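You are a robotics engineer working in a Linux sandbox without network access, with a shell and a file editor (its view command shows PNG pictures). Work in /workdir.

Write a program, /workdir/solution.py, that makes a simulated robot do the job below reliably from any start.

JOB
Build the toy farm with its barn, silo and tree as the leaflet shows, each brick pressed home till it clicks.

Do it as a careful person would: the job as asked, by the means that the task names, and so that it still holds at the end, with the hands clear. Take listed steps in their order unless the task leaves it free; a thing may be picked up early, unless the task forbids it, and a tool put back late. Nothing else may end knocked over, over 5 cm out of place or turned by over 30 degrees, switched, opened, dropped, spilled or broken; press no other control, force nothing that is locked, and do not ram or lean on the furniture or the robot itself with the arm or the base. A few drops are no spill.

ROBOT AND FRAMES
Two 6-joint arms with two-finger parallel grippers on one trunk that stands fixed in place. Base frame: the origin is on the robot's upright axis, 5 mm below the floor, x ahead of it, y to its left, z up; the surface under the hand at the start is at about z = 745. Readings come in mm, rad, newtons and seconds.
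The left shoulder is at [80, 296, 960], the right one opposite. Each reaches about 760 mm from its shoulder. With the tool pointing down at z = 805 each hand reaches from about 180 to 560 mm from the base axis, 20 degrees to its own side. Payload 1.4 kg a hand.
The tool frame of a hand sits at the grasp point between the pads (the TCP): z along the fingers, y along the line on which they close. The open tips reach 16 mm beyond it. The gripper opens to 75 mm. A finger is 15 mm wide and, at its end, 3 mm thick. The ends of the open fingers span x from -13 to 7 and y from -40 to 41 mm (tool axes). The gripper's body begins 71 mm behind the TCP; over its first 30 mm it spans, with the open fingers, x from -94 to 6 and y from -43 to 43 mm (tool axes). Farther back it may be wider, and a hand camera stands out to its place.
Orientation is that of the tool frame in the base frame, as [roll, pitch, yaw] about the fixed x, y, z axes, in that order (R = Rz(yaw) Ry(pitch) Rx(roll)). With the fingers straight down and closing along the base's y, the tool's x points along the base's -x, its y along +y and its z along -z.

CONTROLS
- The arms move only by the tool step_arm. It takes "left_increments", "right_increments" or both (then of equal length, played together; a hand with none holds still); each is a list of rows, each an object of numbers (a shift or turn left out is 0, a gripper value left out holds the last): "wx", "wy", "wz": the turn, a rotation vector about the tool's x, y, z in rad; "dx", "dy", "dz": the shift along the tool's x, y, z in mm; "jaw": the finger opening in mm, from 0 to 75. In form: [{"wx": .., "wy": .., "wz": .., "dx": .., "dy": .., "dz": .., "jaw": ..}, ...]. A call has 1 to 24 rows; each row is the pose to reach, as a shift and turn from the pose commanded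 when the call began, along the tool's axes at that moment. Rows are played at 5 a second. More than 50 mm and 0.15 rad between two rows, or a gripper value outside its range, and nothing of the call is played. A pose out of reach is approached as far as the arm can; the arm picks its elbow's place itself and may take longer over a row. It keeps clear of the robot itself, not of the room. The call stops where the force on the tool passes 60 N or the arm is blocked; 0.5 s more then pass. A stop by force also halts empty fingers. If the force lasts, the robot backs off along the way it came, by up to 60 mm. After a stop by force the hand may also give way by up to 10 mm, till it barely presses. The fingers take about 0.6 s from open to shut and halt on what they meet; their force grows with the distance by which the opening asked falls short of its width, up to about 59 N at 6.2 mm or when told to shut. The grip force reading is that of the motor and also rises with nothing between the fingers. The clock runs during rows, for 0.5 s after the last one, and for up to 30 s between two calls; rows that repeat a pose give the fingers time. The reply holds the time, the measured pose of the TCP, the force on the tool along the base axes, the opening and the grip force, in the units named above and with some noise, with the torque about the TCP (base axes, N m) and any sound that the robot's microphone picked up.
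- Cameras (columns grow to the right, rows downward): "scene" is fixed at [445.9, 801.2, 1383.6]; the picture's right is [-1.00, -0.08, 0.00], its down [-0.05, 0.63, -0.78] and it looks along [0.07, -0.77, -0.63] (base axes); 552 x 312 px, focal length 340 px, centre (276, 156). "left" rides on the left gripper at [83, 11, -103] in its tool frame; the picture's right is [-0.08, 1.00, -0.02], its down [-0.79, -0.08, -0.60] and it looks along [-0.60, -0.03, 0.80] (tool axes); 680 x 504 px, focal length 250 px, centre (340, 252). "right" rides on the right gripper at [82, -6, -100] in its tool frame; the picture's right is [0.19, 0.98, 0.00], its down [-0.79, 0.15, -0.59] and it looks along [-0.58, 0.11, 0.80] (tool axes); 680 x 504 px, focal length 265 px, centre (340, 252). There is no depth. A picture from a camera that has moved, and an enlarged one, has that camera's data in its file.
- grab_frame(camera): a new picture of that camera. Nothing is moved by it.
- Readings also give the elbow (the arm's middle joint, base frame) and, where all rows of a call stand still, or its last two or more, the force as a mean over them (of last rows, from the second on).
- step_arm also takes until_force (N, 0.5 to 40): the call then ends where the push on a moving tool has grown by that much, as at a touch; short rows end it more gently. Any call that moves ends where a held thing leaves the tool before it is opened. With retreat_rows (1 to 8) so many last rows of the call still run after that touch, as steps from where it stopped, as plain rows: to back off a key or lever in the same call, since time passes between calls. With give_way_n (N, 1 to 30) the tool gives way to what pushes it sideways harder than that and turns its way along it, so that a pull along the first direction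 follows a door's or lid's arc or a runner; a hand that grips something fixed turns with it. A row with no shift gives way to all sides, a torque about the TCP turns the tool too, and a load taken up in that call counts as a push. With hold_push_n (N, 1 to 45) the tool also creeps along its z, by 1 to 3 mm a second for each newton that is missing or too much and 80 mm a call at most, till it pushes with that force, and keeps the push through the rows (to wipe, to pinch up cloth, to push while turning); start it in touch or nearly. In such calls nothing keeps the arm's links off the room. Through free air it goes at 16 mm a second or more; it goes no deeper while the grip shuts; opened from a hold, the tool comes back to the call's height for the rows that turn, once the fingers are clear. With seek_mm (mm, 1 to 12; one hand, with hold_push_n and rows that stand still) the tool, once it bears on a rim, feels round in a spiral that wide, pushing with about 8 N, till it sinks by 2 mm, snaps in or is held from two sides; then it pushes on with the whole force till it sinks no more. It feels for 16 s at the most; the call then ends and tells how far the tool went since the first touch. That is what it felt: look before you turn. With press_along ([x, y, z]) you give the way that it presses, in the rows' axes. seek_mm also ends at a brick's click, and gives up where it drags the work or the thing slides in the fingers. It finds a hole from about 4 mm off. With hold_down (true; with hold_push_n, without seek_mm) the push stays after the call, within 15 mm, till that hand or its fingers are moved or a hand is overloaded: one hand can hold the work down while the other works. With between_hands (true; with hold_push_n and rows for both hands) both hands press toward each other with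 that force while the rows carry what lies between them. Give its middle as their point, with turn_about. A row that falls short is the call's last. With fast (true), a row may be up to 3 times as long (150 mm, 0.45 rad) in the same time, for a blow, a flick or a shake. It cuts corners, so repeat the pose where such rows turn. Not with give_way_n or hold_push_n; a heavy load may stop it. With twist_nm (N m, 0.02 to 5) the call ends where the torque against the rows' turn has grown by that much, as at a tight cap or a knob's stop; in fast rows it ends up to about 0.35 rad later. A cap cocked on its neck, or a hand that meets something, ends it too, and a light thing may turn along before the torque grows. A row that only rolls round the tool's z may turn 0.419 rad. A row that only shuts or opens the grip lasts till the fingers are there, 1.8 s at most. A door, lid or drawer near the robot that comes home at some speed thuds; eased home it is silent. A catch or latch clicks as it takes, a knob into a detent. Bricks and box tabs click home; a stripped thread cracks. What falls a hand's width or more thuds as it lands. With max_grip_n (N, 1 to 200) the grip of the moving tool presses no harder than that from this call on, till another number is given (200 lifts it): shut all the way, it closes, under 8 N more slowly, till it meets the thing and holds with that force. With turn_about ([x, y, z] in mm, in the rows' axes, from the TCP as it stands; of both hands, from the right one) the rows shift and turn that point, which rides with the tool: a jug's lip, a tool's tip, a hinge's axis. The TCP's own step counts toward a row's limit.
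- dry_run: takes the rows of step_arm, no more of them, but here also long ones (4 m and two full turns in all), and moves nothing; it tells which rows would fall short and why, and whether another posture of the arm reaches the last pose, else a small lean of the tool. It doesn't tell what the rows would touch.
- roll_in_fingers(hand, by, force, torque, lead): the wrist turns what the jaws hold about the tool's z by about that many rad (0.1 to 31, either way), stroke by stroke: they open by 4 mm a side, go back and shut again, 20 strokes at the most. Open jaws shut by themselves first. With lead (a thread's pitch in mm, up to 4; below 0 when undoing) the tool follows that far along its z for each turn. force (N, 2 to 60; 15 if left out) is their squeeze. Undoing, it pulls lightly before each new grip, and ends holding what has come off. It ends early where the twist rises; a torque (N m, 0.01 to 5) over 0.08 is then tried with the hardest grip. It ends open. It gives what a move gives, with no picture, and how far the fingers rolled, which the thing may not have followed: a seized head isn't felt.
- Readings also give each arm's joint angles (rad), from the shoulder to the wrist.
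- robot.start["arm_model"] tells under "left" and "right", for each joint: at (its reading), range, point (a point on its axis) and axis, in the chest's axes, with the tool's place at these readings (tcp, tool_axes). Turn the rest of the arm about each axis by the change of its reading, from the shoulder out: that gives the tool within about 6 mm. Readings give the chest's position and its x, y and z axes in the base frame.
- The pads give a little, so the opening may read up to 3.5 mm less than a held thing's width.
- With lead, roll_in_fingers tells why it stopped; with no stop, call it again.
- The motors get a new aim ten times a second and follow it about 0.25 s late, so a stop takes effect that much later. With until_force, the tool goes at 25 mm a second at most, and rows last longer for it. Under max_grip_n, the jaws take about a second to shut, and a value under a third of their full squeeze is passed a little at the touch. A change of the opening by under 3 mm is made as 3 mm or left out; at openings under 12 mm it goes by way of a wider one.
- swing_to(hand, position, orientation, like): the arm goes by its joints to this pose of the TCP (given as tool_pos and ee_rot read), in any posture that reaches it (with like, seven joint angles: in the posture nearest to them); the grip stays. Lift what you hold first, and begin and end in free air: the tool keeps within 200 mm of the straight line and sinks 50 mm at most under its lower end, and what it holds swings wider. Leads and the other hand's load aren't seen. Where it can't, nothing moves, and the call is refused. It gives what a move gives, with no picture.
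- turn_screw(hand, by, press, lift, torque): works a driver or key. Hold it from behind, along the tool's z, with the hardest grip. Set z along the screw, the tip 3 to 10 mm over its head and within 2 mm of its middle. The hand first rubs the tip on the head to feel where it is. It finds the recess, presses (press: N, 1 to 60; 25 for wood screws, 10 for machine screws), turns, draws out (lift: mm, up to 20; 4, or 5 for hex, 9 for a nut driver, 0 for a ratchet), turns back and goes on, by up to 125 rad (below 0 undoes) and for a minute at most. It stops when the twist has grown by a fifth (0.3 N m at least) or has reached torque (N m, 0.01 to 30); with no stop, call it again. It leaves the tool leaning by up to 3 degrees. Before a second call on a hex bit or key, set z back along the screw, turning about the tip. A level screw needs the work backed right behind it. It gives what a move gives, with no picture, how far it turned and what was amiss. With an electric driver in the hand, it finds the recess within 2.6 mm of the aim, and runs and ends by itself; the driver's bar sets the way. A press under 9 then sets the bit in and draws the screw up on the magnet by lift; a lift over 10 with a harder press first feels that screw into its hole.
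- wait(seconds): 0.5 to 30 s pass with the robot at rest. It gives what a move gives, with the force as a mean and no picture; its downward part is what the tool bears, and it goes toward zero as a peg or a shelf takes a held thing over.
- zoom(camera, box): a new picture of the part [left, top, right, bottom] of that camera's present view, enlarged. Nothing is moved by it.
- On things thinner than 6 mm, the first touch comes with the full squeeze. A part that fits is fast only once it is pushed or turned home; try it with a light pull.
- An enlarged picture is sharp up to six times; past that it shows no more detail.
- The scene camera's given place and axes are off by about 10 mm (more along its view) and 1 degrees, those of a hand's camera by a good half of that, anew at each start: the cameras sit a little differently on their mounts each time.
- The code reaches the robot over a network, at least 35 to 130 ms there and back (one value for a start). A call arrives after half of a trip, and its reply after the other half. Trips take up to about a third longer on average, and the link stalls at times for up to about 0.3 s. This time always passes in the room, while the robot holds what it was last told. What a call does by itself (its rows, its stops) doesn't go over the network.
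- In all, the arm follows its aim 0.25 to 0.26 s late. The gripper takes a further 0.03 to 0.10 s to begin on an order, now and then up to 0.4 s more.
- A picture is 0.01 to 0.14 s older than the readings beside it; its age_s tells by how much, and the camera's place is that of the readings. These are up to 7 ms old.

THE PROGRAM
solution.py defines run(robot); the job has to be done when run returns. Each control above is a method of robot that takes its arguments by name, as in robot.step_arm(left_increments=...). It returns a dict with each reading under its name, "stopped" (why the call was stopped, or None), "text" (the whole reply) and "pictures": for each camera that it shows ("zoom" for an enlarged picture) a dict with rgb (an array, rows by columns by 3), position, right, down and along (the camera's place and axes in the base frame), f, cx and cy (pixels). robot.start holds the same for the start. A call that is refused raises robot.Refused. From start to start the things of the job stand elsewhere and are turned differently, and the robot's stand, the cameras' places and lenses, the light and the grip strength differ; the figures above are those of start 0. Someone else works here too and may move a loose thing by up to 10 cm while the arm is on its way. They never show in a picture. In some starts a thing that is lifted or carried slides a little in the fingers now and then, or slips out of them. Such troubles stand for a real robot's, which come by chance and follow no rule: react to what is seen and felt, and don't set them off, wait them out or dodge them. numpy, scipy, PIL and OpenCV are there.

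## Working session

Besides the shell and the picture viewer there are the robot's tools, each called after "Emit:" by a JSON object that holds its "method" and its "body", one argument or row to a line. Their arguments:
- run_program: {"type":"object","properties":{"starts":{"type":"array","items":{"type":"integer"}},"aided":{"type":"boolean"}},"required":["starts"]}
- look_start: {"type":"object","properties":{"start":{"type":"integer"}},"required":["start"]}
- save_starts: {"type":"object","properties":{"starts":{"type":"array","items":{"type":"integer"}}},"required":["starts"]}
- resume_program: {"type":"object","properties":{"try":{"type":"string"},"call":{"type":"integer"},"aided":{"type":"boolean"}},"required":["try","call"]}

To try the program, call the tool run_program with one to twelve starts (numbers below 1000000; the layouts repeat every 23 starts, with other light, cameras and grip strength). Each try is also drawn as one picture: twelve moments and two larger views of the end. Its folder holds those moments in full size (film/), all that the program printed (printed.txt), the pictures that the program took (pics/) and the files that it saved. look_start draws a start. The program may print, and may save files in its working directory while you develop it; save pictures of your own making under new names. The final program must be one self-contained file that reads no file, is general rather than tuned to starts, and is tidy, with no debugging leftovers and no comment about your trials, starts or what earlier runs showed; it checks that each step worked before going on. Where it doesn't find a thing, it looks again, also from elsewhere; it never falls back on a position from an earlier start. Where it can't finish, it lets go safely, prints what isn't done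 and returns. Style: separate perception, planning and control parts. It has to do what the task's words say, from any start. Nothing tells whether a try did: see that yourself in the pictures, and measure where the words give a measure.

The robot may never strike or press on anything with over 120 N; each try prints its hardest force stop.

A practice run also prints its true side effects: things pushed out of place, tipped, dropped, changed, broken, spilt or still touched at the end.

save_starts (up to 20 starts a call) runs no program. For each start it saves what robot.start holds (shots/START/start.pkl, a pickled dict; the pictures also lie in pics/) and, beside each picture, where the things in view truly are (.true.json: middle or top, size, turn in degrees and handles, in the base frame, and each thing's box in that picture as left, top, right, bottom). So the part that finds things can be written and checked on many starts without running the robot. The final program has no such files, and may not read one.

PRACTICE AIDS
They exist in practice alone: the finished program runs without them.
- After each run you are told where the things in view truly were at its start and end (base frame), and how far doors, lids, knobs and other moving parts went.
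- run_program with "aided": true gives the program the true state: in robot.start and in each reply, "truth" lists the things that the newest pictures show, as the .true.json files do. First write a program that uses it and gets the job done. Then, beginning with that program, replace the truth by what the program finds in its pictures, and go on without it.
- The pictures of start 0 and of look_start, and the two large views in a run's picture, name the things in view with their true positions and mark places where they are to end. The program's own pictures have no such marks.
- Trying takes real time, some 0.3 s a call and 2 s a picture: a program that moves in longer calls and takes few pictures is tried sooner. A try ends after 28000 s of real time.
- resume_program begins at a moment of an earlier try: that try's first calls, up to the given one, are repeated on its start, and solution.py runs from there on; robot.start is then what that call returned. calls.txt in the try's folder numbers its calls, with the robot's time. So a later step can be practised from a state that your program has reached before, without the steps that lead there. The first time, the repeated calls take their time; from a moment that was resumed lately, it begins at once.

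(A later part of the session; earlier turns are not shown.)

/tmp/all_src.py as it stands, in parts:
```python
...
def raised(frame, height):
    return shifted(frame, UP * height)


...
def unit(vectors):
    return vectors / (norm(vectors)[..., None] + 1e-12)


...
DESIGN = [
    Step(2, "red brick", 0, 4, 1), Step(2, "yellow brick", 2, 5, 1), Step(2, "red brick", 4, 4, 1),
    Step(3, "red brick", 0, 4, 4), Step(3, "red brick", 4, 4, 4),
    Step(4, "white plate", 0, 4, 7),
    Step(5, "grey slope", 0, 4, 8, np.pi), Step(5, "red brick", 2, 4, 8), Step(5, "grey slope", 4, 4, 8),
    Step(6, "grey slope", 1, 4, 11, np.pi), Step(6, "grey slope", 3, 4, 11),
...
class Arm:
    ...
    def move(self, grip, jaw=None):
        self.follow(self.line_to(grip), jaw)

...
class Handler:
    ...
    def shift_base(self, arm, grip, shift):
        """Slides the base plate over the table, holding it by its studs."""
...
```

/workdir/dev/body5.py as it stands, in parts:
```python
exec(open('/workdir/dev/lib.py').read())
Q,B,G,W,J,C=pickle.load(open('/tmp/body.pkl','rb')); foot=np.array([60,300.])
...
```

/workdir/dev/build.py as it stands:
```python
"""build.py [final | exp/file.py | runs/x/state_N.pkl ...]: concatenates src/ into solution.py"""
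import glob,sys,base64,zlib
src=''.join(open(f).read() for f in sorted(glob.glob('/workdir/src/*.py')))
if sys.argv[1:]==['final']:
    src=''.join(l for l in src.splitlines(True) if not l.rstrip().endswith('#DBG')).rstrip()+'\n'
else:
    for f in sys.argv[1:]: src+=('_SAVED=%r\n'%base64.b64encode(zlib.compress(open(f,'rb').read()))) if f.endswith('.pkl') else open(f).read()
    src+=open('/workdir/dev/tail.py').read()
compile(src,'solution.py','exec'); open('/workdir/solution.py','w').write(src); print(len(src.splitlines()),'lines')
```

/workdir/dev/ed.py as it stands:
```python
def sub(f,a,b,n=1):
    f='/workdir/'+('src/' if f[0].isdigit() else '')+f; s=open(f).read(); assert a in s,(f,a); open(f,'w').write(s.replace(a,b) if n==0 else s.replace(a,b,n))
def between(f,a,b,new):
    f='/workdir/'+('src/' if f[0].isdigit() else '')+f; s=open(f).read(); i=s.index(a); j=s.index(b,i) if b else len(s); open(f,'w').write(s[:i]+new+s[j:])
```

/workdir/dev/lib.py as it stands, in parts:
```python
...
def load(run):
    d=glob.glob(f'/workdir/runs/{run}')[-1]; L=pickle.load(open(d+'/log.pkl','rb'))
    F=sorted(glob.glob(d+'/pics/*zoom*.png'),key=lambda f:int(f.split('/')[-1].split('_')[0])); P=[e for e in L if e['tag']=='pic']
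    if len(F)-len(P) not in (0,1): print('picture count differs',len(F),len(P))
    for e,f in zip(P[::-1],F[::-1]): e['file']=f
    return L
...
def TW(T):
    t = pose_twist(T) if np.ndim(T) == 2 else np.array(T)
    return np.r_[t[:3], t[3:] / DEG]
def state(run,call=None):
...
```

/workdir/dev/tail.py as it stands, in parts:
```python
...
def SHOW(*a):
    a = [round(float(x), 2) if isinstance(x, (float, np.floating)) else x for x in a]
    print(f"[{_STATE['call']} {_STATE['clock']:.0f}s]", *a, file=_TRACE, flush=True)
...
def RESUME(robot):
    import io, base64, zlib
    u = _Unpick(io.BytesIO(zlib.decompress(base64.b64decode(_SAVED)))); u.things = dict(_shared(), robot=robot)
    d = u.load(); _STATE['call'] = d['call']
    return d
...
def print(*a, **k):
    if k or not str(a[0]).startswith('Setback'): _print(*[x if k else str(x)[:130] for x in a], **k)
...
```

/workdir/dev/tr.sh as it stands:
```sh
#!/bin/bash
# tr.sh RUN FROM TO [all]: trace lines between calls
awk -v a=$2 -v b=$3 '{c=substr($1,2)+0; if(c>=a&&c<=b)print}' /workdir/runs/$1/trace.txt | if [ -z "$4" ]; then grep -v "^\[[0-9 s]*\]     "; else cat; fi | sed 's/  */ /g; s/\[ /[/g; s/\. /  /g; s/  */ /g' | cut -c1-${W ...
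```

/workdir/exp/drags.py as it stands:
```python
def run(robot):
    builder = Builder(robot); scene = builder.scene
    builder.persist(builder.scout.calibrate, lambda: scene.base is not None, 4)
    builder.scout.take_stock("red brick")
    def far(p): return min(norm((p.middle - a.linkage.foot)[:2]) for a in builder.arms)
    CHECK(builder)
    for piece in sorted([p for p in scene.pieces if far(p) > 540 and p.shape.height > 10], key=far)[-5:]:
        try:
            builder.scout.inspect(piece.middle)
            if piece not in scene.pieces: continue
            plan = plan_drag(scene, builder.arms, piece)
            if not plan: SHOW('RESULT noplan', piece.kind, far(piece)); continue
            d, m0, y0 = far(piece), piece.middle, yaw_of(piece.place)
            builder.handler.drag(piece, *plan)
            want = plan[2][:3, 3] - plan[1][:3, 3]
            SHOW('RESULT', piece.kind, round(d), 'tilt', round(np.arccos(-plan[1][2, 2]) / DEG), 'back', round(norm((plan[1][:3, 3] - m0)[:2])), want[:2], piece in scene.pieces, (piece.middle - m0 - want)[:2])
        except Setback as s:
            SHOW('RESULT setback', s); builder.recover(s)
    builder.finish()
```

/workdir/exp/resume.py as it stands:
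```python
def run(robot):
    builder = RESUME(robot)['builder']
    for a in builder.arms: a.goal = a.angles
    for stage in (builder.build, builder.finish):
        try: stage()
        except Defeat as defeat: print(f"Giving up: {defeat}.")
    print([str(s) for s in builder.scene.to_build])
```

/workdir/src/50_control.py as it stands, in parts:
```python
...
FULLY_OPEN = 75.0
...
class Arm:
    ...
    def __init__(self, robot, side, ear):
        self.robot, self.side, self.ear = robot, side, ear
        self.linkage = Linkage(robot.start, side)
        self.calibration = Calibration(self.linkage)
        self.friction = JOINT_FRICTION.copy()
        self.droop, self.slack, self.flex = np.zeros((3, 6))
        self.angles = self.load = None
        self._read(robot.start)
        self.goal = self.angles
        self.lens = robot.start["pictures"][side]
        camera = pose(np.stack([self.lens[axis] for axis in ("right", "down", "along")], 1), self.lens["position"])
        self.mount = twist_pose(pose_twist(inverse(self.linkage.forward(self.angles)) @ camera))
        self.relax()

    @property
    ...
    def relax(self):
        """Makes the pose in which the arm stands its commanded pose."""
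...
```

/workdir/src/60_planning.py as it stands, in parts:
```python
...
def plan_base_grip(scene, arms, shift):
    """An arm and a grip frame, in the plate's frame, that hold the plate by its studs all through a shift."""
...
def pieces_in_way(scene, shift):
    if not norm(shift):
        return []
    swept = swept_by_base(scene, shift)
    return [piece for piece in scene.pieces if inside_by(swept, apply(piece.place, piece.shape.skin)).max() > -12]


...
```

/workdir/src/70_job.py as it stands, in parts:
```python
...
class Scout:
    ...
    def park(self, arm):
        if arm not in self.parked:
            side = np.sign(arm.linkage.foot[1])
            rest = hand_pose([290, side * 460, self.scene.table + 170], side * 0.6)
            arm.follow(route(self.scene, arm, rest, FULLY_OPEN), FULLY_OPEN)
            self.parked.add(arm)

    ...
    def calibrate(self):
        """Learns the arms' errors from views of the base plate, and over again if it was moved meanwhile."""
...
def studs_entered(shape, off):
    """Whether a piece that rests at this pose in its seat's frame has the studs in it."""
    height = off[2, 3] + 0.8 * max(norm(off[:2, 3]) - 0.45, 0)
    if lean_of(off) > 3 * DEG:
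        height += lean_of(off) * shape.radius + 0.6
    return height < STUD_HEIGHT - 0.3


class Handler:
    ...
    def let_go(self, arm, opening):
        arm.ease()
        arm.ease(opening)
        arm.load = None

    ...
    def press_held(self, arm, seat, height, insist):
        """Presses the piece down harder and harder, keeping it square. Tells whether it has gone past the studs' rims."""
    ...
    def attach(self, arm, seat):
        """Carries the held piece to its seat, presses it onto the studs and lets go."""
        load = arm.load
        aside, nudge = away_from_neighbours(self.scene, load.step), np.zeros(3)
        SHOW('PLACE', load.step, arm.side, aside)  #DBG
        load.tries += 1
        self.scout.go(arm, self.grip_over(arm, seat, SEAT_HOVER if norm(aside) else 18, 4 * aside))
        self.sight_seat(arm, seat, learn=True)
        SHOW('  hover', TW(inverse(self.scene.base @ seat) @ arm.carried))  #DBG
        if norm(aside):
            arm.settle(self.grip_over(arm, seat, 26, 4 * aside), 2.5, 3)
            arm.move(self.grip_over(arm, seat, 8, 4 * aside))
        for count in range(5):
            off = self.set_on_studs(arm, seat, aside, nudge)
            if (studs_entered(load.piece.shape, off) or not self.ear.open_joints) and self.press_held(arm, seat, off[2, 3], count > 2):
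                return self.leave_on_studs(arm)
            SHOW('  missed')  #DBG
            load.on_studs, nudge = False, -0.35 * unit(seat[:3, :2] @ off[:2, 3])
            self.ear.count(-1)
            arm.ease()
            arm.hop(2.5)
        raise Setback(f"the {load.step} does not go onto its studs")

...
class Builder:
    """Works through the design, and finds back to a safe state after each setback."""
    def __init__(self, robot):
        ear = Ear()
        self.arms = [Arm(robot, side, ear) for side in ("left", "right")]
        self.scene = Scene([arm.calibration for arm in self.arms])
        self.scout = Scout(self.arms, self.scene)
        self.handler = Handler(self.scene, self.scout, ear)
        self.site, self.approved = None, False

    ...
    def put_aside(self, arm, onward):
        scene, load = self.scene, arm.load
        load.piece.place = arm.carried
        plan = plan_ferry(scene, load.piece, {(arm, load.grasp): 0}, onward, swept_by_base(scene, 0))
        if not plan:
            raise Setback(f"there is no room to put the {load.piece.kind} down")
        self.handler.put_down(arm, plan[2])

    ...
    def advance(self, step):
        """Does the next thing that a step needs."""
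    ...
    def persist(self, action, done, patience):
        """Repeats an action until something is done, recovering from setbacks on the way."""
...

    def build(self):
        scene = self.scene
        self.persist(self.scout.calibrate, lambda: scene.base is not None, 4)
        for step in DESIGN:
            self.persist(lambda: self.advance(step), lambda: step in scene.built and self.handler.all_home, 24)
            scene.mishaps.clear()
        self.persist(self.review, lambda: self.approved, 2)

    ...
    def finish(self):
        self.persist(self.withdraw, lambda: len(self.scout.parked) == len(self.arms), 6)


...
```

```bash
cd /workdir && cat > /tmp/e.py <<'E'
import sys; sys.path.insert(0,'/workdir/dev')
from ed import *
sub('70_job.py','''            if (studs_entered(load.piece.shape, off) or not self.ear.open_joints) and self.press_held(arm, seat, off[2, 3], count > 2):
''','''            likely_in = studs_entered(load.piece.shape, raised(off, -0.12 * count)) or not self.ear.open_joints
            if likely_in and self.press_held(arm, seat, off[2, 3], count > 2):
''')
sub('70_job.py',"load.on_studs, nudge = False, -0.35 * unit(seat[:3, :2] @ off[:2, 3])","load.on_studs, nudge = False, 0.6 * nudge - 0.35 * unit(seat[:3, :2] @ off[:2, 3])")
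E
python /tmp/e.py; sed -n 268,290p src/70_job.py; grep -h -B3 -A3 "pressed so far" runs/03[48]*/trace.txt | grep -E "pressed so far" | awk '{print $0}' | sed 's/  */ /g' | awk -F'[][,]' '$6>3' | head
```

```text
            self.let_go(arm, STUD_GRIP + 4)
            scene.surveyor.plate_may_have_moved((arm.grip - start)[:3, 3] * [1, 1, 0])
            scene.base = scene.surveyor.base
        arm.move(raised(arm.grip, HOVER))
        self.scout.find_base(arm)
        SHOW('  base left', TW(pose_gap(scene.base, shifted(planned, shift))))  #DBG

    def sight_seat(self, arm, seat, learn=False):
        """Looks at the held piece and the plate together, and gives the piece's pose in its seat's frame."""
        scene = self.scene
        before = scene.base
        view = self.check_load(arm, disc(apply(before, seat[:3, 3] * [0.75, 0.75, 0]), 58))
        if not view:
            raise Setback(f"the {arm.load.piece.kind} has slipped in the fingers")
        if not scene.sight_base(arm, view, learn, before) or not about_same(before, scene.base):
            raise BaseMoved()
        return inverse(scene.base @ seat) @ arm.carried

    def grip_over(self, arm, seat, height, aside=0.0):
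        return self.scene.base @ shifted(seat, UP * height + aside) @ inverse(arm.load.in_hand)

    def set_on_studs(self, arm, seat, aside, nudge):
        """Lines the piece up just over its studs, lowers it, and gives its pose in its seat's frame."""
[317 410s] pressed so far 30 [-0.02, -0.16, 3.02, 0.26, 0.14, -0.01] [ 0.5 -0.4 28.3]
[290 356s] pressed so far 30 [-0.02, -0.02, 3.08, 0.25, 0.26, -0.17] [-1.9 1.1 28.1]
```

```bash
cd /workdir && for a in "150 116 124" "151 222 231" "158 293 299"; do set -- $a; W=150 dev/tr.sh 038_start$1 $2 $3 all | grep -v settle; echo; done; cat dev/v1.py
```

```text
[116 157s] ferry cost 8.19
[116 157s] PICK yellow brick left [581.3 -13.1 743.8] tilt 32.0 width 31.5
[119 169s] close look 0.97 0.96 [0.1 -0.1 -0.1 -0 0 -0 ] z -0.61
[119 169s] approach True [1.4 0.4 0.1] -0.2
[122 172s] close look -0.01 0.09 [-7.3 -2.6 1.9 -0 0 -3.4] z 1.47
[122 172s] SETBACK the yellow brick is not between the fingers
[124 174s] SEARCH ['yellow brick'] [582.8 -12.8 743.9]

[222 277s] tip press 24 [0.3 0 23.7] [1.1 -0.5 -0.8 -0 -0.1 0 ]
[224 280s] PICK red brick left [293.2 157.8 751.7] tilt 8.0 width 47.5
[226 283s] close look 0.91 0.82 [0 -0 -0 -0 0 -0.] z -0.6
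[226 283s] approach True [0.3 -0.7 -0.3] -0.05
[229 286s] close look 0.05 0.08 [-5.5 -0.2 3.2 -0 -0 -5 ] z 2.67
[229 286s] SETBACK the red brick is not between the fingers
[231 288s] SEARCH ['red brick'] [293.5 157.1 751.5]

[293 410s] ferry cost 10.09
[293 410s] PICK white plate left [634.2 426.4 744.1] tilt 39.0 width 47.5
[295 414s] close look 0.99 1.04 [-0.1 0.1 0.1 0.1 -0 0 ] z 5.75
[295 414s] approach True [3.7 2.4 6.1] -0.01
[298 416s] close look 0.14 0.3 [1.7 -7.2 -3.8 0.6 0.4 2.9] z 0.83
[298 416s] SETBACK the white plate is not between the fingers

from lib import *
L=load(sys.argv[1]); calls=[int(c) for c in sys.argv[2:]]
ims=[]; S=float(os.environ.get("S",1)); BOTH=int(os.environ.get("B",0))
for i,e in enumerate(L):
    if e['tag']=='pic' and e['call'] in calls:
        v=mkview(e); im=cv2.resize(v.bgr,None,fx=S,fy=S,interpolation=cv2.INTER_CUBIC)
        ims+=[im.copy()]*BOTH
        for f in L[i+1:]:
            if f['tag']=='pic': break
            if f['tag']=='fit':
                m=MODELS[SHAPES[f['kind']]]; draw(im,v,edges_from(v,m,f['place']),f['place'],(0,255,0),S)
            if f['tag']=='base':
                m=Model([(BASE,pose())]+[(s.shape,s.seat) for s in DESIGN[:f['built']]]); draw(im,v,edges_from(v,m,f['place']),f['place'],(0,0,255),S)
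        ims.append(im)
cv2.imwrite('/workdir/view/a.png',grid(ims,2))
```

```bash
cd /workdir/dev && S=0.6 python v1.py 038_start158 295 298 304 307; W=150 ./tr.sh 038_start158 298 312 all 2>/dev/null | grep -v settle; cd ..;  W=150 dev/tr.sh 038_start158 298 312 all | grep -v settle; grep -A3 "SEARCH" runs/038_start15[01]/trace.txt | cut -c1-150 | grep -E "new|SEARCH"
```

```text
[298 416s] close look 0.14 0.3 [1.7 -7.2 -3.8 0.6 0.4 2.9] z 0.83
[298 416s] SETBACK the white plate is not between the fingers
[300 419s] SEARCH ['white plate'] [637.9 428.7 750.2]
[302 423s] new white plate [634.1 426.3 746.1] -38.8 0.96 0.96 []
[302 423s] ferry cost 13.07
[302 423s] PICK white plate left [634.1 426.3 746.1] tilt 39.0 width 47.5
[304 427s] close look 0.99 1.05 [-0 0 0 0 -0 0.] z 2.73
[304 427s] approach True [2.4 1.7 1.7] 0.07
[307 430s] close look 0.74 1.03 [-4.1 -1.1 -4.2 -0.1 0.6 0 ] z -1.89
[311 434s] gripped 46.5 [-1.1 1 0.5 -0.2 -0.3 -0.1]
[312 435s] PUT white plate [440.2 558.1 742.4] lean 0.0
[298 416s] close look 0.14 0.3 [1.7 -7.2 -3.8 0.6 0.4 2.9] z 0.83
[298 416s] SETBACK the white plate is not between the fingers
[300 419s] SEARCH ['white plate'] [637.9 428.7 750.2]
[302 423s] new white plate [634.1 426.3 746.1] -38.8 0.96 0.96 []
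[302 423s] ferry cost 13.07
[302 423s] PICK white plate left [634.1 426.3 746.1] tilt 39.0 width 47.5
[304 427s] close look 0.99 1.05 [-0 0 0 0 -0 0.] z 2.73
[304 427s] approach True [2.4 1.7 1.7] 0.07
[307 430s] close look 0.74 1.03 [-4.1 -1.1 -4.2 -0.1 0.6 0 ] z -1.89
[311 434s] gripped 46.5 [-1.1 1 0.5 -0.2 -0.3 -0.1]
[312 435s] PUT white plate [440.2 558.1 742.4] lean 0.0
runs/038_start150/trace.txt:[124 174s] SEARCH ['yellow brick'] [582.8 -12.8 743.9]
runs/038_start150/trace.txt-[127 184s]   new yellow brick [603.6  77.5 743.9] -18.77 0.89 1.02 []
runs/038_start151/trace.txt:[231 288s] SEARCH ['red brick'] [293.5 157.1 751.5]
runs/038_start151/trace.txt-[233 291s]   new red brick [292.8  91.8 751.8] 122.25 0.92 0.89 []
```

View /workdir/view/a.png

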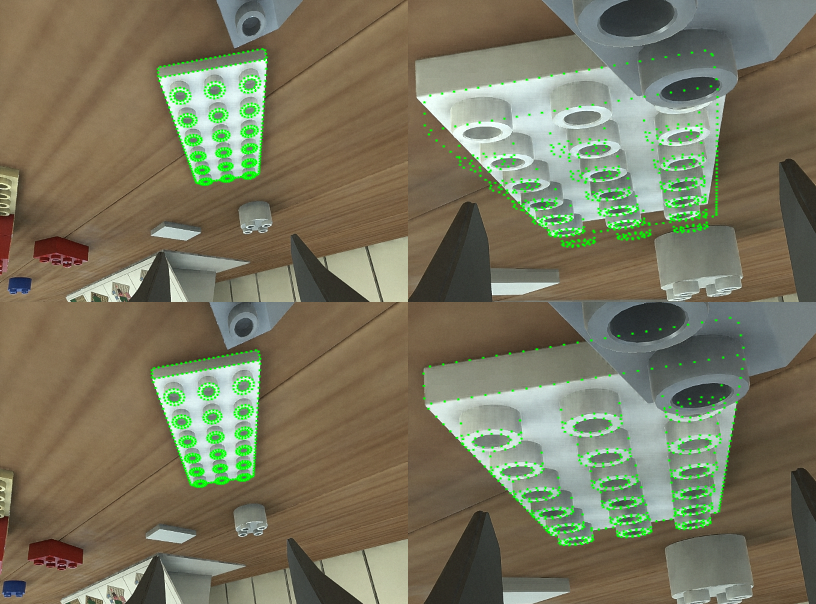

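```bash
cd /workdir && for n in 155 162; do echo $n clicks $(grep -o "click" <(grep TEXT runs/038_start$n/trace.txt) | wc -l) pops $(grep -o "pop" <(grep TEXT runs/038_start$n/trace.txt) | wc -l); done; ls runs/039_start158/state_* | head -3; cat > dev/r9.py <<'E'
from lib import *
b=state('038_start158',369); s=b.scene
for sh in ([-70,0,0],[-60,-60,0],[0,-80,0],[-80,-40,0],[0,70,0]):
    sh=np.array(sh,float); p=plan_base_grip(s,b.arms,sh); print(sh,[q.kind for q in pieces_in_way(s,sh)],p and (p[0].side,TW(p[1])))
E
cd dev; python r9.py
```

```text
155 clicks 21 pops 1
162 clicks 22 pops 2
runs/039_start158/state_369.pkl
runs/039_start158/state_379.pkl
runs/039_start158/state_408.pkl
[-70.   0.   0.] [] ('left', array([   0.  ,   -6.6 ,    7.36, -122.05, -122.05,  -10.68]))
[-60. -60.   0.] [] ('left', array([  54.88,    0.  ,    7.17, -179.56,    0.  ,   12.56]))
[  0. -80.   0.] [] ('left', array([  54.88,    0.  ,    7.17, -179.56,    0.  ,   12.56]))
[-80. -40.   0.] [] ('left', array([   0.  ,  -22.6 ,    7.36, -122.05, -122.05,  -10.68]))
[ 0. 70.  0.] ['green beam'] ('left', array([   0.  ,   -6.6 ,    7.36, -122.05, -122.05,  -10.68]))
```

```bash
cd /workdir && cat src/40_calibration.py | sed -n 45,130p; cat > exp/shift.py <<'E'
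def run(robot):
    builder = RESUME(robot)['builder']
    scene = builder.scene
    for shift in ([40., -130, 0], [25., -120, 0], [10., -100, 0], [0., -80, 0]):
        shift = np.array(shift)
        plan = not pieces_in_way(scene, shift) and plan_base_grip(scene, builder.arms, shift)
        SHOW('plan', shift, plan and TW(plan[1]))
        if plan:
            old = scene.base, {k: copy.deepcopy(v) for k, v in vars(scene.surveyor).items() if k != 'calibrations'}
            find = builder.scout.find_base; builder.scout.find_base = lambda arm: None
            builder.handler.shift_base(*plan, shift)
            del builder.scout.find_base
            scene.base = old[0]; vars(scene.surveyor).update(old[1])
            plan[0].move(raised(plan[0].grip, 100))
            break
    for stage in (builder.build, builder.finish):
        try: stage()
        except Defeat as defeat: print(f"Giving up: {defeat}.")
    print([str(s) for s in builder.scene.to_build], builder.approved)
E
python dev/build.py runs/038_start158/state_369.pkl exp/shift.py
```

```text
    def angles(self, grips, present=None, slack=None):
        """The readings for grip frames. From present readings, backlash is taken up too."""
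        _, zeros, backlash, _, _ = self.errors
        angles = rough = self.reach(grips)[0]
        for _ in range(8):
            angles = angles + rough + zeros - self.true_angles(angles)
        if present is not None:
            wanted = ((angles - present + backlash * slack) / 0.001).clip(-1, 1) ** 3
            angles = angles + backlash * (slack * (1 - np.abs(wanted)) + wanted)
        return angles

    def levers(self, angles):
        """How the true grip frame moves for each joint: a column of shift and turn per rad, in base axes."""
        here, *moved = self.grip(angles + 1e-5 * np.eye(7, 6, -1))
        return np.array([pose_gap(here, grip) for grip in moved]).T / 1e-5


class Surveyor:
    """Learns the arms' errors from sightings of things that lie level on the table.

    A stay is a time during which the base plate is not moved, so that all its sightings must agree.
    """

    def __init__(self, calibrations):
        self.calibrations, self.base = calibrations, flat_pose(0, 0, USUAL_TABLE, -np.pi / 2)
        self.start_afresh()

    def start_afresh(self):
        self.sightings, self.cost, self.stay = [], 0.0, 0
        self.plate_at_rest = self.surprised = False
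        self._adopt(np.zeros(len(self.calibrations) * ERROR_SPREAD.size))

    def plate_may_have_moved(self, by=0.0):
        self.plate_at_rest, self.base = False, shifted(self.base, by)

    def add_plate(self, arm, seen):
        """Takes in the plate's pose as seen from an arm's grip frame. Tells whether it could be believed."""
        if not (self.plate_at_rest and any(self._add(arm, seen, self.stay, doubt * PLATE_NOISE) for doubt in (1, 2))):
            self.surprised |= self.plate_at_rest
            if not any(self._add(arm, seen, self.stay + 1, doubt * PLATE_NOISE) for doubt in (1, 3)):
                return False
            self.stay, self.plate_at_rest = self.stay + 1, True
        place = arm.grip @ seen
        self.base = flat_pose(*place[:2, 3], self.base[2, 3], yaw_of(place))
        return True

    def add_piece(self, arm, seen):
        self._add(arm, seen, 0, PIECE_NOISE)

    @staticmethod
    def _errors(deviations):
        return USUAL_ERRORS + ERROR_SPREAD * deviations.reshape(-1, *ERROR_SPREAD.shape)

    def _adopt(self, deviations):
        self.deviations = deviations
        for calibration, errors in zip(self.calibrations, self._errors(deviations)):
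            calibration.errors = errors

    def _add(self, arm, seen, stay, noise):
        """Fits the errors to all sightings and a new one, and keeps it unless it disagrees with them."""
        sightings = self.sightings + [(arm.calibration, arm.angles - arm.flex, arm.slack, seen, stay, noise)]
        owners, angles, slacks, seens, stays, noises = map(np.array, zip(*sightings))
        together = stays[:, None] == stays

        def compare(deviations):
            places, oddities = seens.copy(), [deviations]
            for calibration, errors in zip(self.calibrations, self._errors(deviations)):
                own = owners == calibration
                grips = calibration.grip(np.vstack([MID_REACH, angles[own]]), np.vstack([np.zeros(6), slacks[own]]), errors)
                places[own] = grips[1:] @ seens[own]
                oddities.append(((grips[0] - calibration.linkage.forward(MID_REACH)) @ TO_TOOL)[:3, 3] / MID_REACH_SPREAD)
            found = np.c_[places[:, :3, 3], places[:, :2, 2], places[:, :2, 0]]
            agreed = together @ found / together.sum(1)[:, None]
            agreed[:, 2:5] = np.average(found[:, 2], weights=noises[:, 2] ** -2), 0, 0
            return np.concatenate([*(found - agreed) / noises, *oddities]), agreed[0, 2]

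        fit = least_squares(lambda deviations: compare(deviations)[0], self.deviations, method="lm", ftol=1e-3)
        if stay: SHOW('  sighting', 2 * (fit.cost - self.cost), stay)  #DBG
        if fit.cost > self.cost + 15:
            return False
        self.sightings, self.cost = sightings, fit.cost
        self.base = raised(self.base, compare(fit.x)[1] - self.base[2, 3])
        self._adopt(fit.x)
        return True


2829 lines
```

Emit:
{"method": "resume_program", "body": {
  "try": "038_start158",
  "call": 369
}}

```text
start 158: the program ran to its end; ended at 1168 s after 454 calls; force stops 0; side effects: toy farm is still touched; picture: runs/041_start158/film.png
truly, at the start (base frame, mm): beige base plate middle [454.0, 151.0, 749.0], turned 9.0 degrees; red two-by-three brick middle [405.0, 602.0, 755.0], turned -136.0 degrees; red two-by-three brick middle [627.0, 172.0, 755.0], turned -27.0 degrees; yellow two-by-two brick middle [446.0, -338.0, 755.0], turned -76.0 degrees; red two-by-three brick middle [605.0, 347.0, 755.0], turned -177.0 degrees; red two-by-three brick middle [429.0, 457.0, 755.0], turned 2.0 degrees; white three-by-six building plate middle [760.0, 457.0, 749.0], turned -39.0 degrees; red two-by-three brick middle [378.0, -96.0, 755.0], turned -34.0 degrees; grey two-by-three sloped brick middle [455.0, 32.0, 755.0], turned -55.0 degrees; grey two-by-three sloped brick middle [571.0, 498.0, 755.0], turned 67.0 degrees; grey two-by-three sloped brick middle [373.0, -164.0, 755.0], turned 9.0 degrees; grey two-by-three sloped brick middle [557.0, -178.0, 755.0], turned -18.0 degrees; white two-by-three building tile middle [712.0, 278.0, 747.0], turned 6.0 degrees; blue round brick middle [451.0, -32.0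, 755.0], turned 159.0 degrees; white round brick middle [743.0, 367.0, 755.0], turned 41.0 degrees; blue round brick middle [630.0, -45.0, 755.0], turned -78.0 degrees
truly, at the end (base frame, mm): beige base plate middle [429.0, 70.0, 749.0], turned 5.0 degrees; red two-by-three brick middle [431.0, 46.0, 762.0], turned -85.0 degrees; red two-by-three brick middle [493.0, 57.0, 830.0], turned 151.0 degrees; yellow two-by-two brick middle [464.0, 41.0, 762.0], turned 5.0 degrees; red two-by-three brick middle [431.0, 46.0, 781.0], turned 95.0 degrees; red two-by-three brick middle [495.0, 52.0, 762.0], turned -85.0 degrees; white three-by-six building plate middle [463.0, 49.0, 794.0], turned 5.0 degrees; red two-by-three brick middle [495.0, 52.0, 781.0], turned 95.0 degrees; grey two-by-three sloped brick middle [495.0, 52.0, 806.0], turned 5.0 degrees; grey two-by-three sloped brick middle [571.0, 498.0, 755.0], turned 67.0 degrees; grey two-by-three sloped brick middle [373.0, -164.0, 755.0], turned 9.0 degrees; grey two-by-three sloped brick middle [557.0, -178.0, 755.0], turned -18.0 degrees; white two-by-three building tile middle [712.0, 278.0, 747.0], turned 6.0 degrees; blue round brick middle [451.0, -32.0, 755.0], turned 159.0 degrees; white round brick middle [743.0, 367.0, 755.0], turned 41.0 degrees; blue round brick middle [630.0, -45.0, 755.0], turned -78.0 degrees
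Giving up: the base plate was not found.
Giving up: something lies where the red brick was to go.
['red brick of step 5', 'grey slope of step 5', 'grey slope of step 6', 'grey slope of step 6', 'white tile of step 7', 'blue roun False
```

```bash
cd /workdir && W=170 dev/tr.sh 041_start158 369 470 all | grep -v -E "settle|in hand|line up" | head -90
```

```text
[369 0s] plan [40 -130 0.] False
[369 0s] plan [25 -120 0.] [53.8 0 7.9 -178.2 0 25.1]
[369 0s] SHIFT BASE left [25 -120 0.] [53.8 0 7.9 -178.2 0 25.1]
[371 504s] sighting 0.25 8
[378 510s] base contact [-1.2 0.7 2.1 0.1 0.3 -0 ]
[380 515s] base end 56.2 [-0.9 6.2 0.6 0.3 0.3 0.4]
[383 519s] base left [2.6 -6.5 1.8 -0.1 -0.2 -0 ]
[386 524s] DRAG red brick left [627.5 171.1 751.3] [-77.7 -49 0 ] [0.3 -0.1 -0.9] tip [3.9 -0.9 15.8]
[389 533s] drag contact [1.5 2.9 3.4 -0.2 -0.2 0.2] [-0.8 1 5.1]
[390 536s] drag end [10.8 5 5.4 -0.7 -1.6 1 ] [4 1 3.7]
[394 543s] new red brick [628 172.1 750.5] 62.81 0.89 0.89 []
[394 543s] gone red brick [560.5 127.1 751.3] -0.01 0.16
[396 545s] DRAG red brick left [628 172.1 750.5] [-77.9 -49.3 0 ] [0.3 -0.1 -0.9] tip [3.9 -0.9 15.8]
[399 554s] drag contact [0.9 1.2 0.7 -0 -0.5 0.1] [2.3 -0.7 5 ]
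[400 557s] drag end [3.3 3.1 -1.9 -0.1 -0.4 0.4] [5.3 -0.8 2.8]
[404 563s] PICK red brick left [556 137.7 751.1] tilt 24.0 width 47.5
[406 568s] close look 0.88 0.83 [-0.5 -0.8 0.2 0.1 -0 -0.3] z -0.67
[406 568s] approach True [-0.5 -0.8 0.2] -0.26
[409 571s] close look 0.67 0.87 [-0.3 -0.3 0.7 0.2 0 0.2] z -0.01
[410 573s] gripped 46.8 [1.9 -0.3 0.5 -0.4 -0.3 0.1]
[411 574s] PLACE red brick of step 5 left [1 0 0.]
[413 578s] base stepped [128 -64 0 0 0 0.]
[413 578s] base refit weak (np.float32(0.016185723), np.float32(0.016185723), 0.026025584472871635)
[413 578s] SETBACK the base plate is not where it was
[417 582s] base stepped [-128 48 0 0 0 0.]
[417 582s] base refit weak (np.float32(0.009531393), np.float32(0.15486078), 0.026267785479751914)
[418 582s] base stepped [-80 -96 0 0 0 0.]
[418 582s] base refit weak (0.0, 0.0, 0.0)
[418 582s] sighting 1300692.88 8
[418 582s] sighting 1286326.19 8
[419 582s] base stepped [-96 128 0 0 0 0.]
[419 582s] base refit weak (0.0, 0.0, 0.0)
[419 582s] base stepped [48 0 0 0 0 0.]
[421 588s] base stepped [-0 -16 0 0 0 0.]
[421 588s] base refit weak (0.0, 0.0, 0.0)
[421 588s] sighting 1286581.71 8
[421 588s] sighting 1279706.19 8
[422 588s] base refit weak (0.0, 0.0, 0.0)
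[422 588s] base stepped [-64 -0 -0 0 0 0.]
[423 588s] base stepped [48 -48 0 0 0 0.]
[423 588s] base refit weak (0.0, 0.0, 0.0)
[423 588s] sighting 1286574.43 8
[423 588s] sighting 1279208.18 8
[425 592s] base stepped [0 -16 0 0 0 0.]
[425 592s] base refit weak (0.0, 0.0, 0.0)
[426 592s] base refit weak (0.0, 0.0, 0.0)
[427 592s] base stepped [16 -32 0 0 0 0.]
[427 592s] base refit weak (0.0, 0.0, 0.0)
[429 595s] base stepped [-128 96 -0 0 0 0.]
[429 595s] base refit weak (0.0, 0.0, 0.0)
[429 595s] sighting 1306774.62 8
[429 595s] sighting 1289641.47 8
[430 595s] base stepped [-48 -64 -0 0 0 0.]
[430 595s] base refit weak (0.0, 0.0, 0.0)
[430 595s] sighting 1306786.57 8
[430 595s] sighting 1289611.31 8
[431 595s] base stepped [-96 128 -0 0 0 0.]
[431 595s] base refit weak (np.float32(0.13664043), np.float32(0.0058832555), 0.03160188884852888)
[433 602s] base refit weak (0.0, 0.0, 0.0)
[434 602s] base refit weak (0.0, 0.0, 0.0)
[435 602s] base refit weak (0.0, 0.0, 0.0)
[437 605s] base refit weak (0.0, 0.0, 0.0)
[437 605s] sighting 1302746.49 8
[437 605s] sighting 1288417.44 8
[438 605s] base refit weak (0.0, 0.0, 0.0)
[439 605s] base stepped [-48 -64 0 0 0 0.]
[439 605s] base refit weak (0.0, 0.0, 0.0)
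[439 605s] sighting 1303017.48 8
[439 605s] sighting 1288379.92 8
[441 612s] base stepped [-128 -64 -0 0 0 0.]
[441 612s] base refit weak (np.float32(0.08133593), np.float32(0.050726432), 0.08823529411764706)
[442 612s] base stepped [-80 -96 -0 0 0 0.]
[442 612s] base refit weak (0.0, 0.0, 0.0)
[443 612s] base stepped [-96 112 0 0 0 0.]
[443 612s] base refit weak (0.0, 0.0, 0.0)
[443 612s] base stepped [96 128 -0 0 0 0.]
[445 616s] base stepped [32 -48 0 0 0 0.]
[445 616s] base refit weak (0.0, 0.0, 0.0)
[445 616s] sighting 1290579.2 8
[445 616s] sighting 1280725.18 8
[446 616s] base refit weak (0.0, 0.0, 0.0)
[447 616s] base stepped [80 -128 -0 0 0 0.]
[447 616s] base refit weak (np.float32(0.03931419), np.float32(0.093108125), 0.07877280265339967)
[447 616s] sighting 1290587.46 8
[447 616s] sighting 1280726.39 8
[449 621s] base stepped [32 -48 -0 0 0 0.]
[449 621s] base refit weak (0.0, 0.0, 0.0)
[449 621s] sighting 1278236.95 8
[449 621s] sighting 1274632.4 8
[450 621s] base refit weak (0.0, 0.0, 0.0)
```

```bash
cd /workdir && cat > /tmp/e.py <<'E'
import sys; sys.path.insert(0,'/workdir/dev')
from ed import *
sub('50_control.py',"        self.goal = self.angles\n        self.lens","        self.aim = self.goal = self.angles\n        self.lens")
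sub('50_control.py',"@ camera))\n        self.relax()\n","@ camera))\n")
between('70_job.py','    def build(self):',None,'''    def begin(self):
        for arm in self.arms:
            arm.relax()
        self.scout.calibrate()
        self.ready = True

    def build(self):
        scene = self.scene
        self.persist(self.begin, lambda: self.ready, 4)
        for step in DESIGN:
            self.persist(lambda: self.advance(step), lambda: step in scene.built and self.handler.all_home, 24)
            scene.mishaps.clear()
        self.persist(self.review, lambda: self.approved, 2)

    def put_loads_aside(self):
        for arm in self.arms:
            self.persist(lambda: self.put_aside(arm, {}), lambda: not arm.load, 5)

    def take_hands_clear(self):
        for arm in self.arms:
            if arm.load:
                self.handler.let_go(arm, FULLY_OPEN)
            self.scout.park(arm)

    def withdraw(self):
        self.persist(self.take_hands_clear, lambda: len(self.scout.parked) == len(self.arms), 4)


def run(robot):
    builder = Builder(robot)
    for stage in (builder.build, builder.put_loads_aside, builder.withdraw):
        try:
            stage()
        except Defeat as defeat:
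            print(f"Giving up: {defeat}.")
    left = ", ".join(map(str, builder.scene.to_build)) or "the last check"
    print("The farm is built." if builder.approved else f"Not done: {left}.")
''')
sub('70_job.py',"self.site, self.approved = None, False","self.site, self.ready, self.approved = None, False, False")
sub('exp/shift.py',"copy.deepcopy(v)","copy.copy(v)")
for f in ('exp/shift.py','exp/resume.py'):
    sub(f,"builder.finish","builder.put_loads_aside, builder.withdraw")
    sub(f,"['builder']\n","['builder']; builder.ready = True\n")
sub('exp/drags.py',"builder.finish()","builder.withdraw()")
sub('exp/drags.py',"builder.scout.calibrate, lambda: scene.base is not None","builder.begin, lambda: builder.ready")
sub('exp/shift.py',"([40., -130, 0], [25., -120, 0], [10., -100, 0], [0., -80, 0])","([50., 75, 0], [40., 70, 0], [30., 60, 0], [-80., -40, 0])")
sub('exp/shift.py',"not pieces_in_way(scene, shift) and ","")
E
python /tmp/e.py; python dev/build.py runs/038_start158/state_369.pkl exp/shift.py
```

```text
2837 lines
```

Emit:
{"method": "resume_program", "body": {
  "try": "038_start158",
  "call": 369
}}

```text
start 158: the program ran to its end; ended at 1223 s after 507 calls; force stops 0; side effects: none; picture: runs/042_start158/film.png
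truly, at the start (base frame, mm): beige base plate middle [454.0, 151.0, 749.0], turned 9.0 degrees; red two-by-three brick middle [405.0, 602.0, 755.0], turned -136.0 degrees; red two-by-three brick middle [627.0, 172.0, 755.0], turned -27.0 degrees; yellow two-by-two brick middle [446.0, -338.0, 755.0], turned -76.0 degrees; red two-by-three brick middle [605.0, 347.0, 755.0], turned -177.0 degrees; red two-by-three brick middle [429.0, 457.0, 755.0], turned 2.0 degrees; white three-by-six building plate middle [760.0, 457.0, 749.0], turned -39.0 degrees; red two-by-three brick middle [378.0, -96.0, 755.0], turned -34.0 degrees; grey two-by-three sloped brick middle [455.0, 32.0, 755.0], turned -55.0 degrees; grey two-by-three sloped brick middle [571.0, 498.0, 755.0], turned 67.0 degrees; grey two-by-three sloped brick middle [373.0, -164.0, 755.0], turned 9.0 degrees; grey two-by-three sloped brick middle [557.0, -178.0, 755.0], turned -18.0 degrees; white two-by-three building tile middle [712.0, 278.0, 747.0], turned 6.0 degrees; blue round brick middle [451.0, -32.0, 755.0], turned 159.0 degrees; white round brick middle [743.0, 367.0, 755.0], turned 41.0 degrees; blue round brick middle [630.0, -45.0, 755.0], turned -78.0 degrees
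truly, at the end (base frame, mm): beige base plate middle [486.0, 287.0, 749.0], turned 11.0 degrees; red two-by-three brick middle [491.0, 264.0, 762.0], turned -79.0 degrees; red two-by-three brick middle [522.0, 270.0, 806.0], turned -79.0 degrees; yellow two-by-two brick middle [524.0, 262.0, 762.0], turned 11.0 degrees; red two-by-three brick middle [491.0, 264.0, 781.0], turned 101.0 degrees; red two-by-three brick middle [553.0, 276.0, 762.0], turned -79.0 degrees; white three-by-six building plate middle [522.0, 270.0, 794.0], turned 11.0 degrees; red two-by-three brick middle [553.0, 276.0, 781.0], turned 101.0 degrees; grey two-by-three sloped brick middle [553.0, 276.0, 806.0], turned 11.0 degrees; grey two-by-three sloped brick middle [538.0, 273.0, 826.0], turned 11.0 degrees; grey two-by-three sloped brick middle [491.0, 264.0, 806.0], turned -169.0 degrees; grey two-by-three sloped brick middle [506.0, 267.0, 826.0], turned -169.0 degrees; white two-by-three building tile middle [522.0, 270.0, 836.0], turned -79.0 degrees; blue round brick middle [429.0, 244.0, 762.0], turned -169.0 degrees; white round brick middle [429.0, 244.0, 819.0], turned 11.0 degrees; blue round brick middle [429.0, 244.0, 800.0], turned 11.0 degrees
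[] True
```

```bash
cd /workdir && grep -E "plan|SHIFT|base shift|base left|SETB|DRAG|drag end|missed|pop|SEARCH" runs/042_start158/trace.txt | sed 's/  */ /g' | cut -c1-160; python dev/build.py final; python -m pyflakes solution.py 2>/dev/null; grep -n -E "SHOW|DBG|CHECK|TW\(" solution.py
```

```text
[369 0s] plan [50. 75. 0.] [ 0. -6.6 7.4 -122. -122. -10.7]
[369 0s] SHIFT BASE left [50. 75. 0.] [ 0. -6.6 7.4 -122. -122. -10.7]
[379 515s] base left [ 3.8 2.6 1.8 -0.1 -0.2 0.1]
[382 522s] DRAG red brick left [628.4 170.5 751.6] [-88.7 -27.4 0. ] [ 0.3 -0.1 -0.9] tip [ 3.9 -0.9 15.8]
[386 534s] drag end [ 5.7 2.6 0.9 -0.1 -0.6 0.3] [ 3.4 -0.4 0.9]
[400 556s] SETBACK the base plate is not where it was
[426 582s] base shift [-48 -24 0] worst 0.13 unmoved [1.1]
[426 582s] SHIFT BASE left [-48 -24 0] [ 0. -22.6 7.4 -122. -122. -10.7]
[437 603s] base left [-4.2 -1.6 1.8 -0. -0.1 -0.8]
[437 603s] base shift [0 0 0] worst 0.14 unmoved [0.1]
[547 759s] DRAG white tile left [711.8 278.1 746.2] [-118.4 -110.7 0. ] [ 0.5 -0. -0.9] tip [ 4. -0.1 5.2]
[551 773s] drag end [ 3.1 5.4 0.3 0.4 -0.7 0.8] [3.2 0.6 1.1]
[691 962s] TEXT step_arm ['heard: pop, click, click']
[696 971s] DRAG white round left [743.5 366.9 751.8] [-179.1 81.3 0. ] [ 0.8 0.1 -0.6] tip [19.4 4.7 11.5]
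[700 983s] drag end [ 4.1 -3.6 1.7 -0. -0.9 -1.1] [ 2.6 -0.2 2.4]
2708 lines
```

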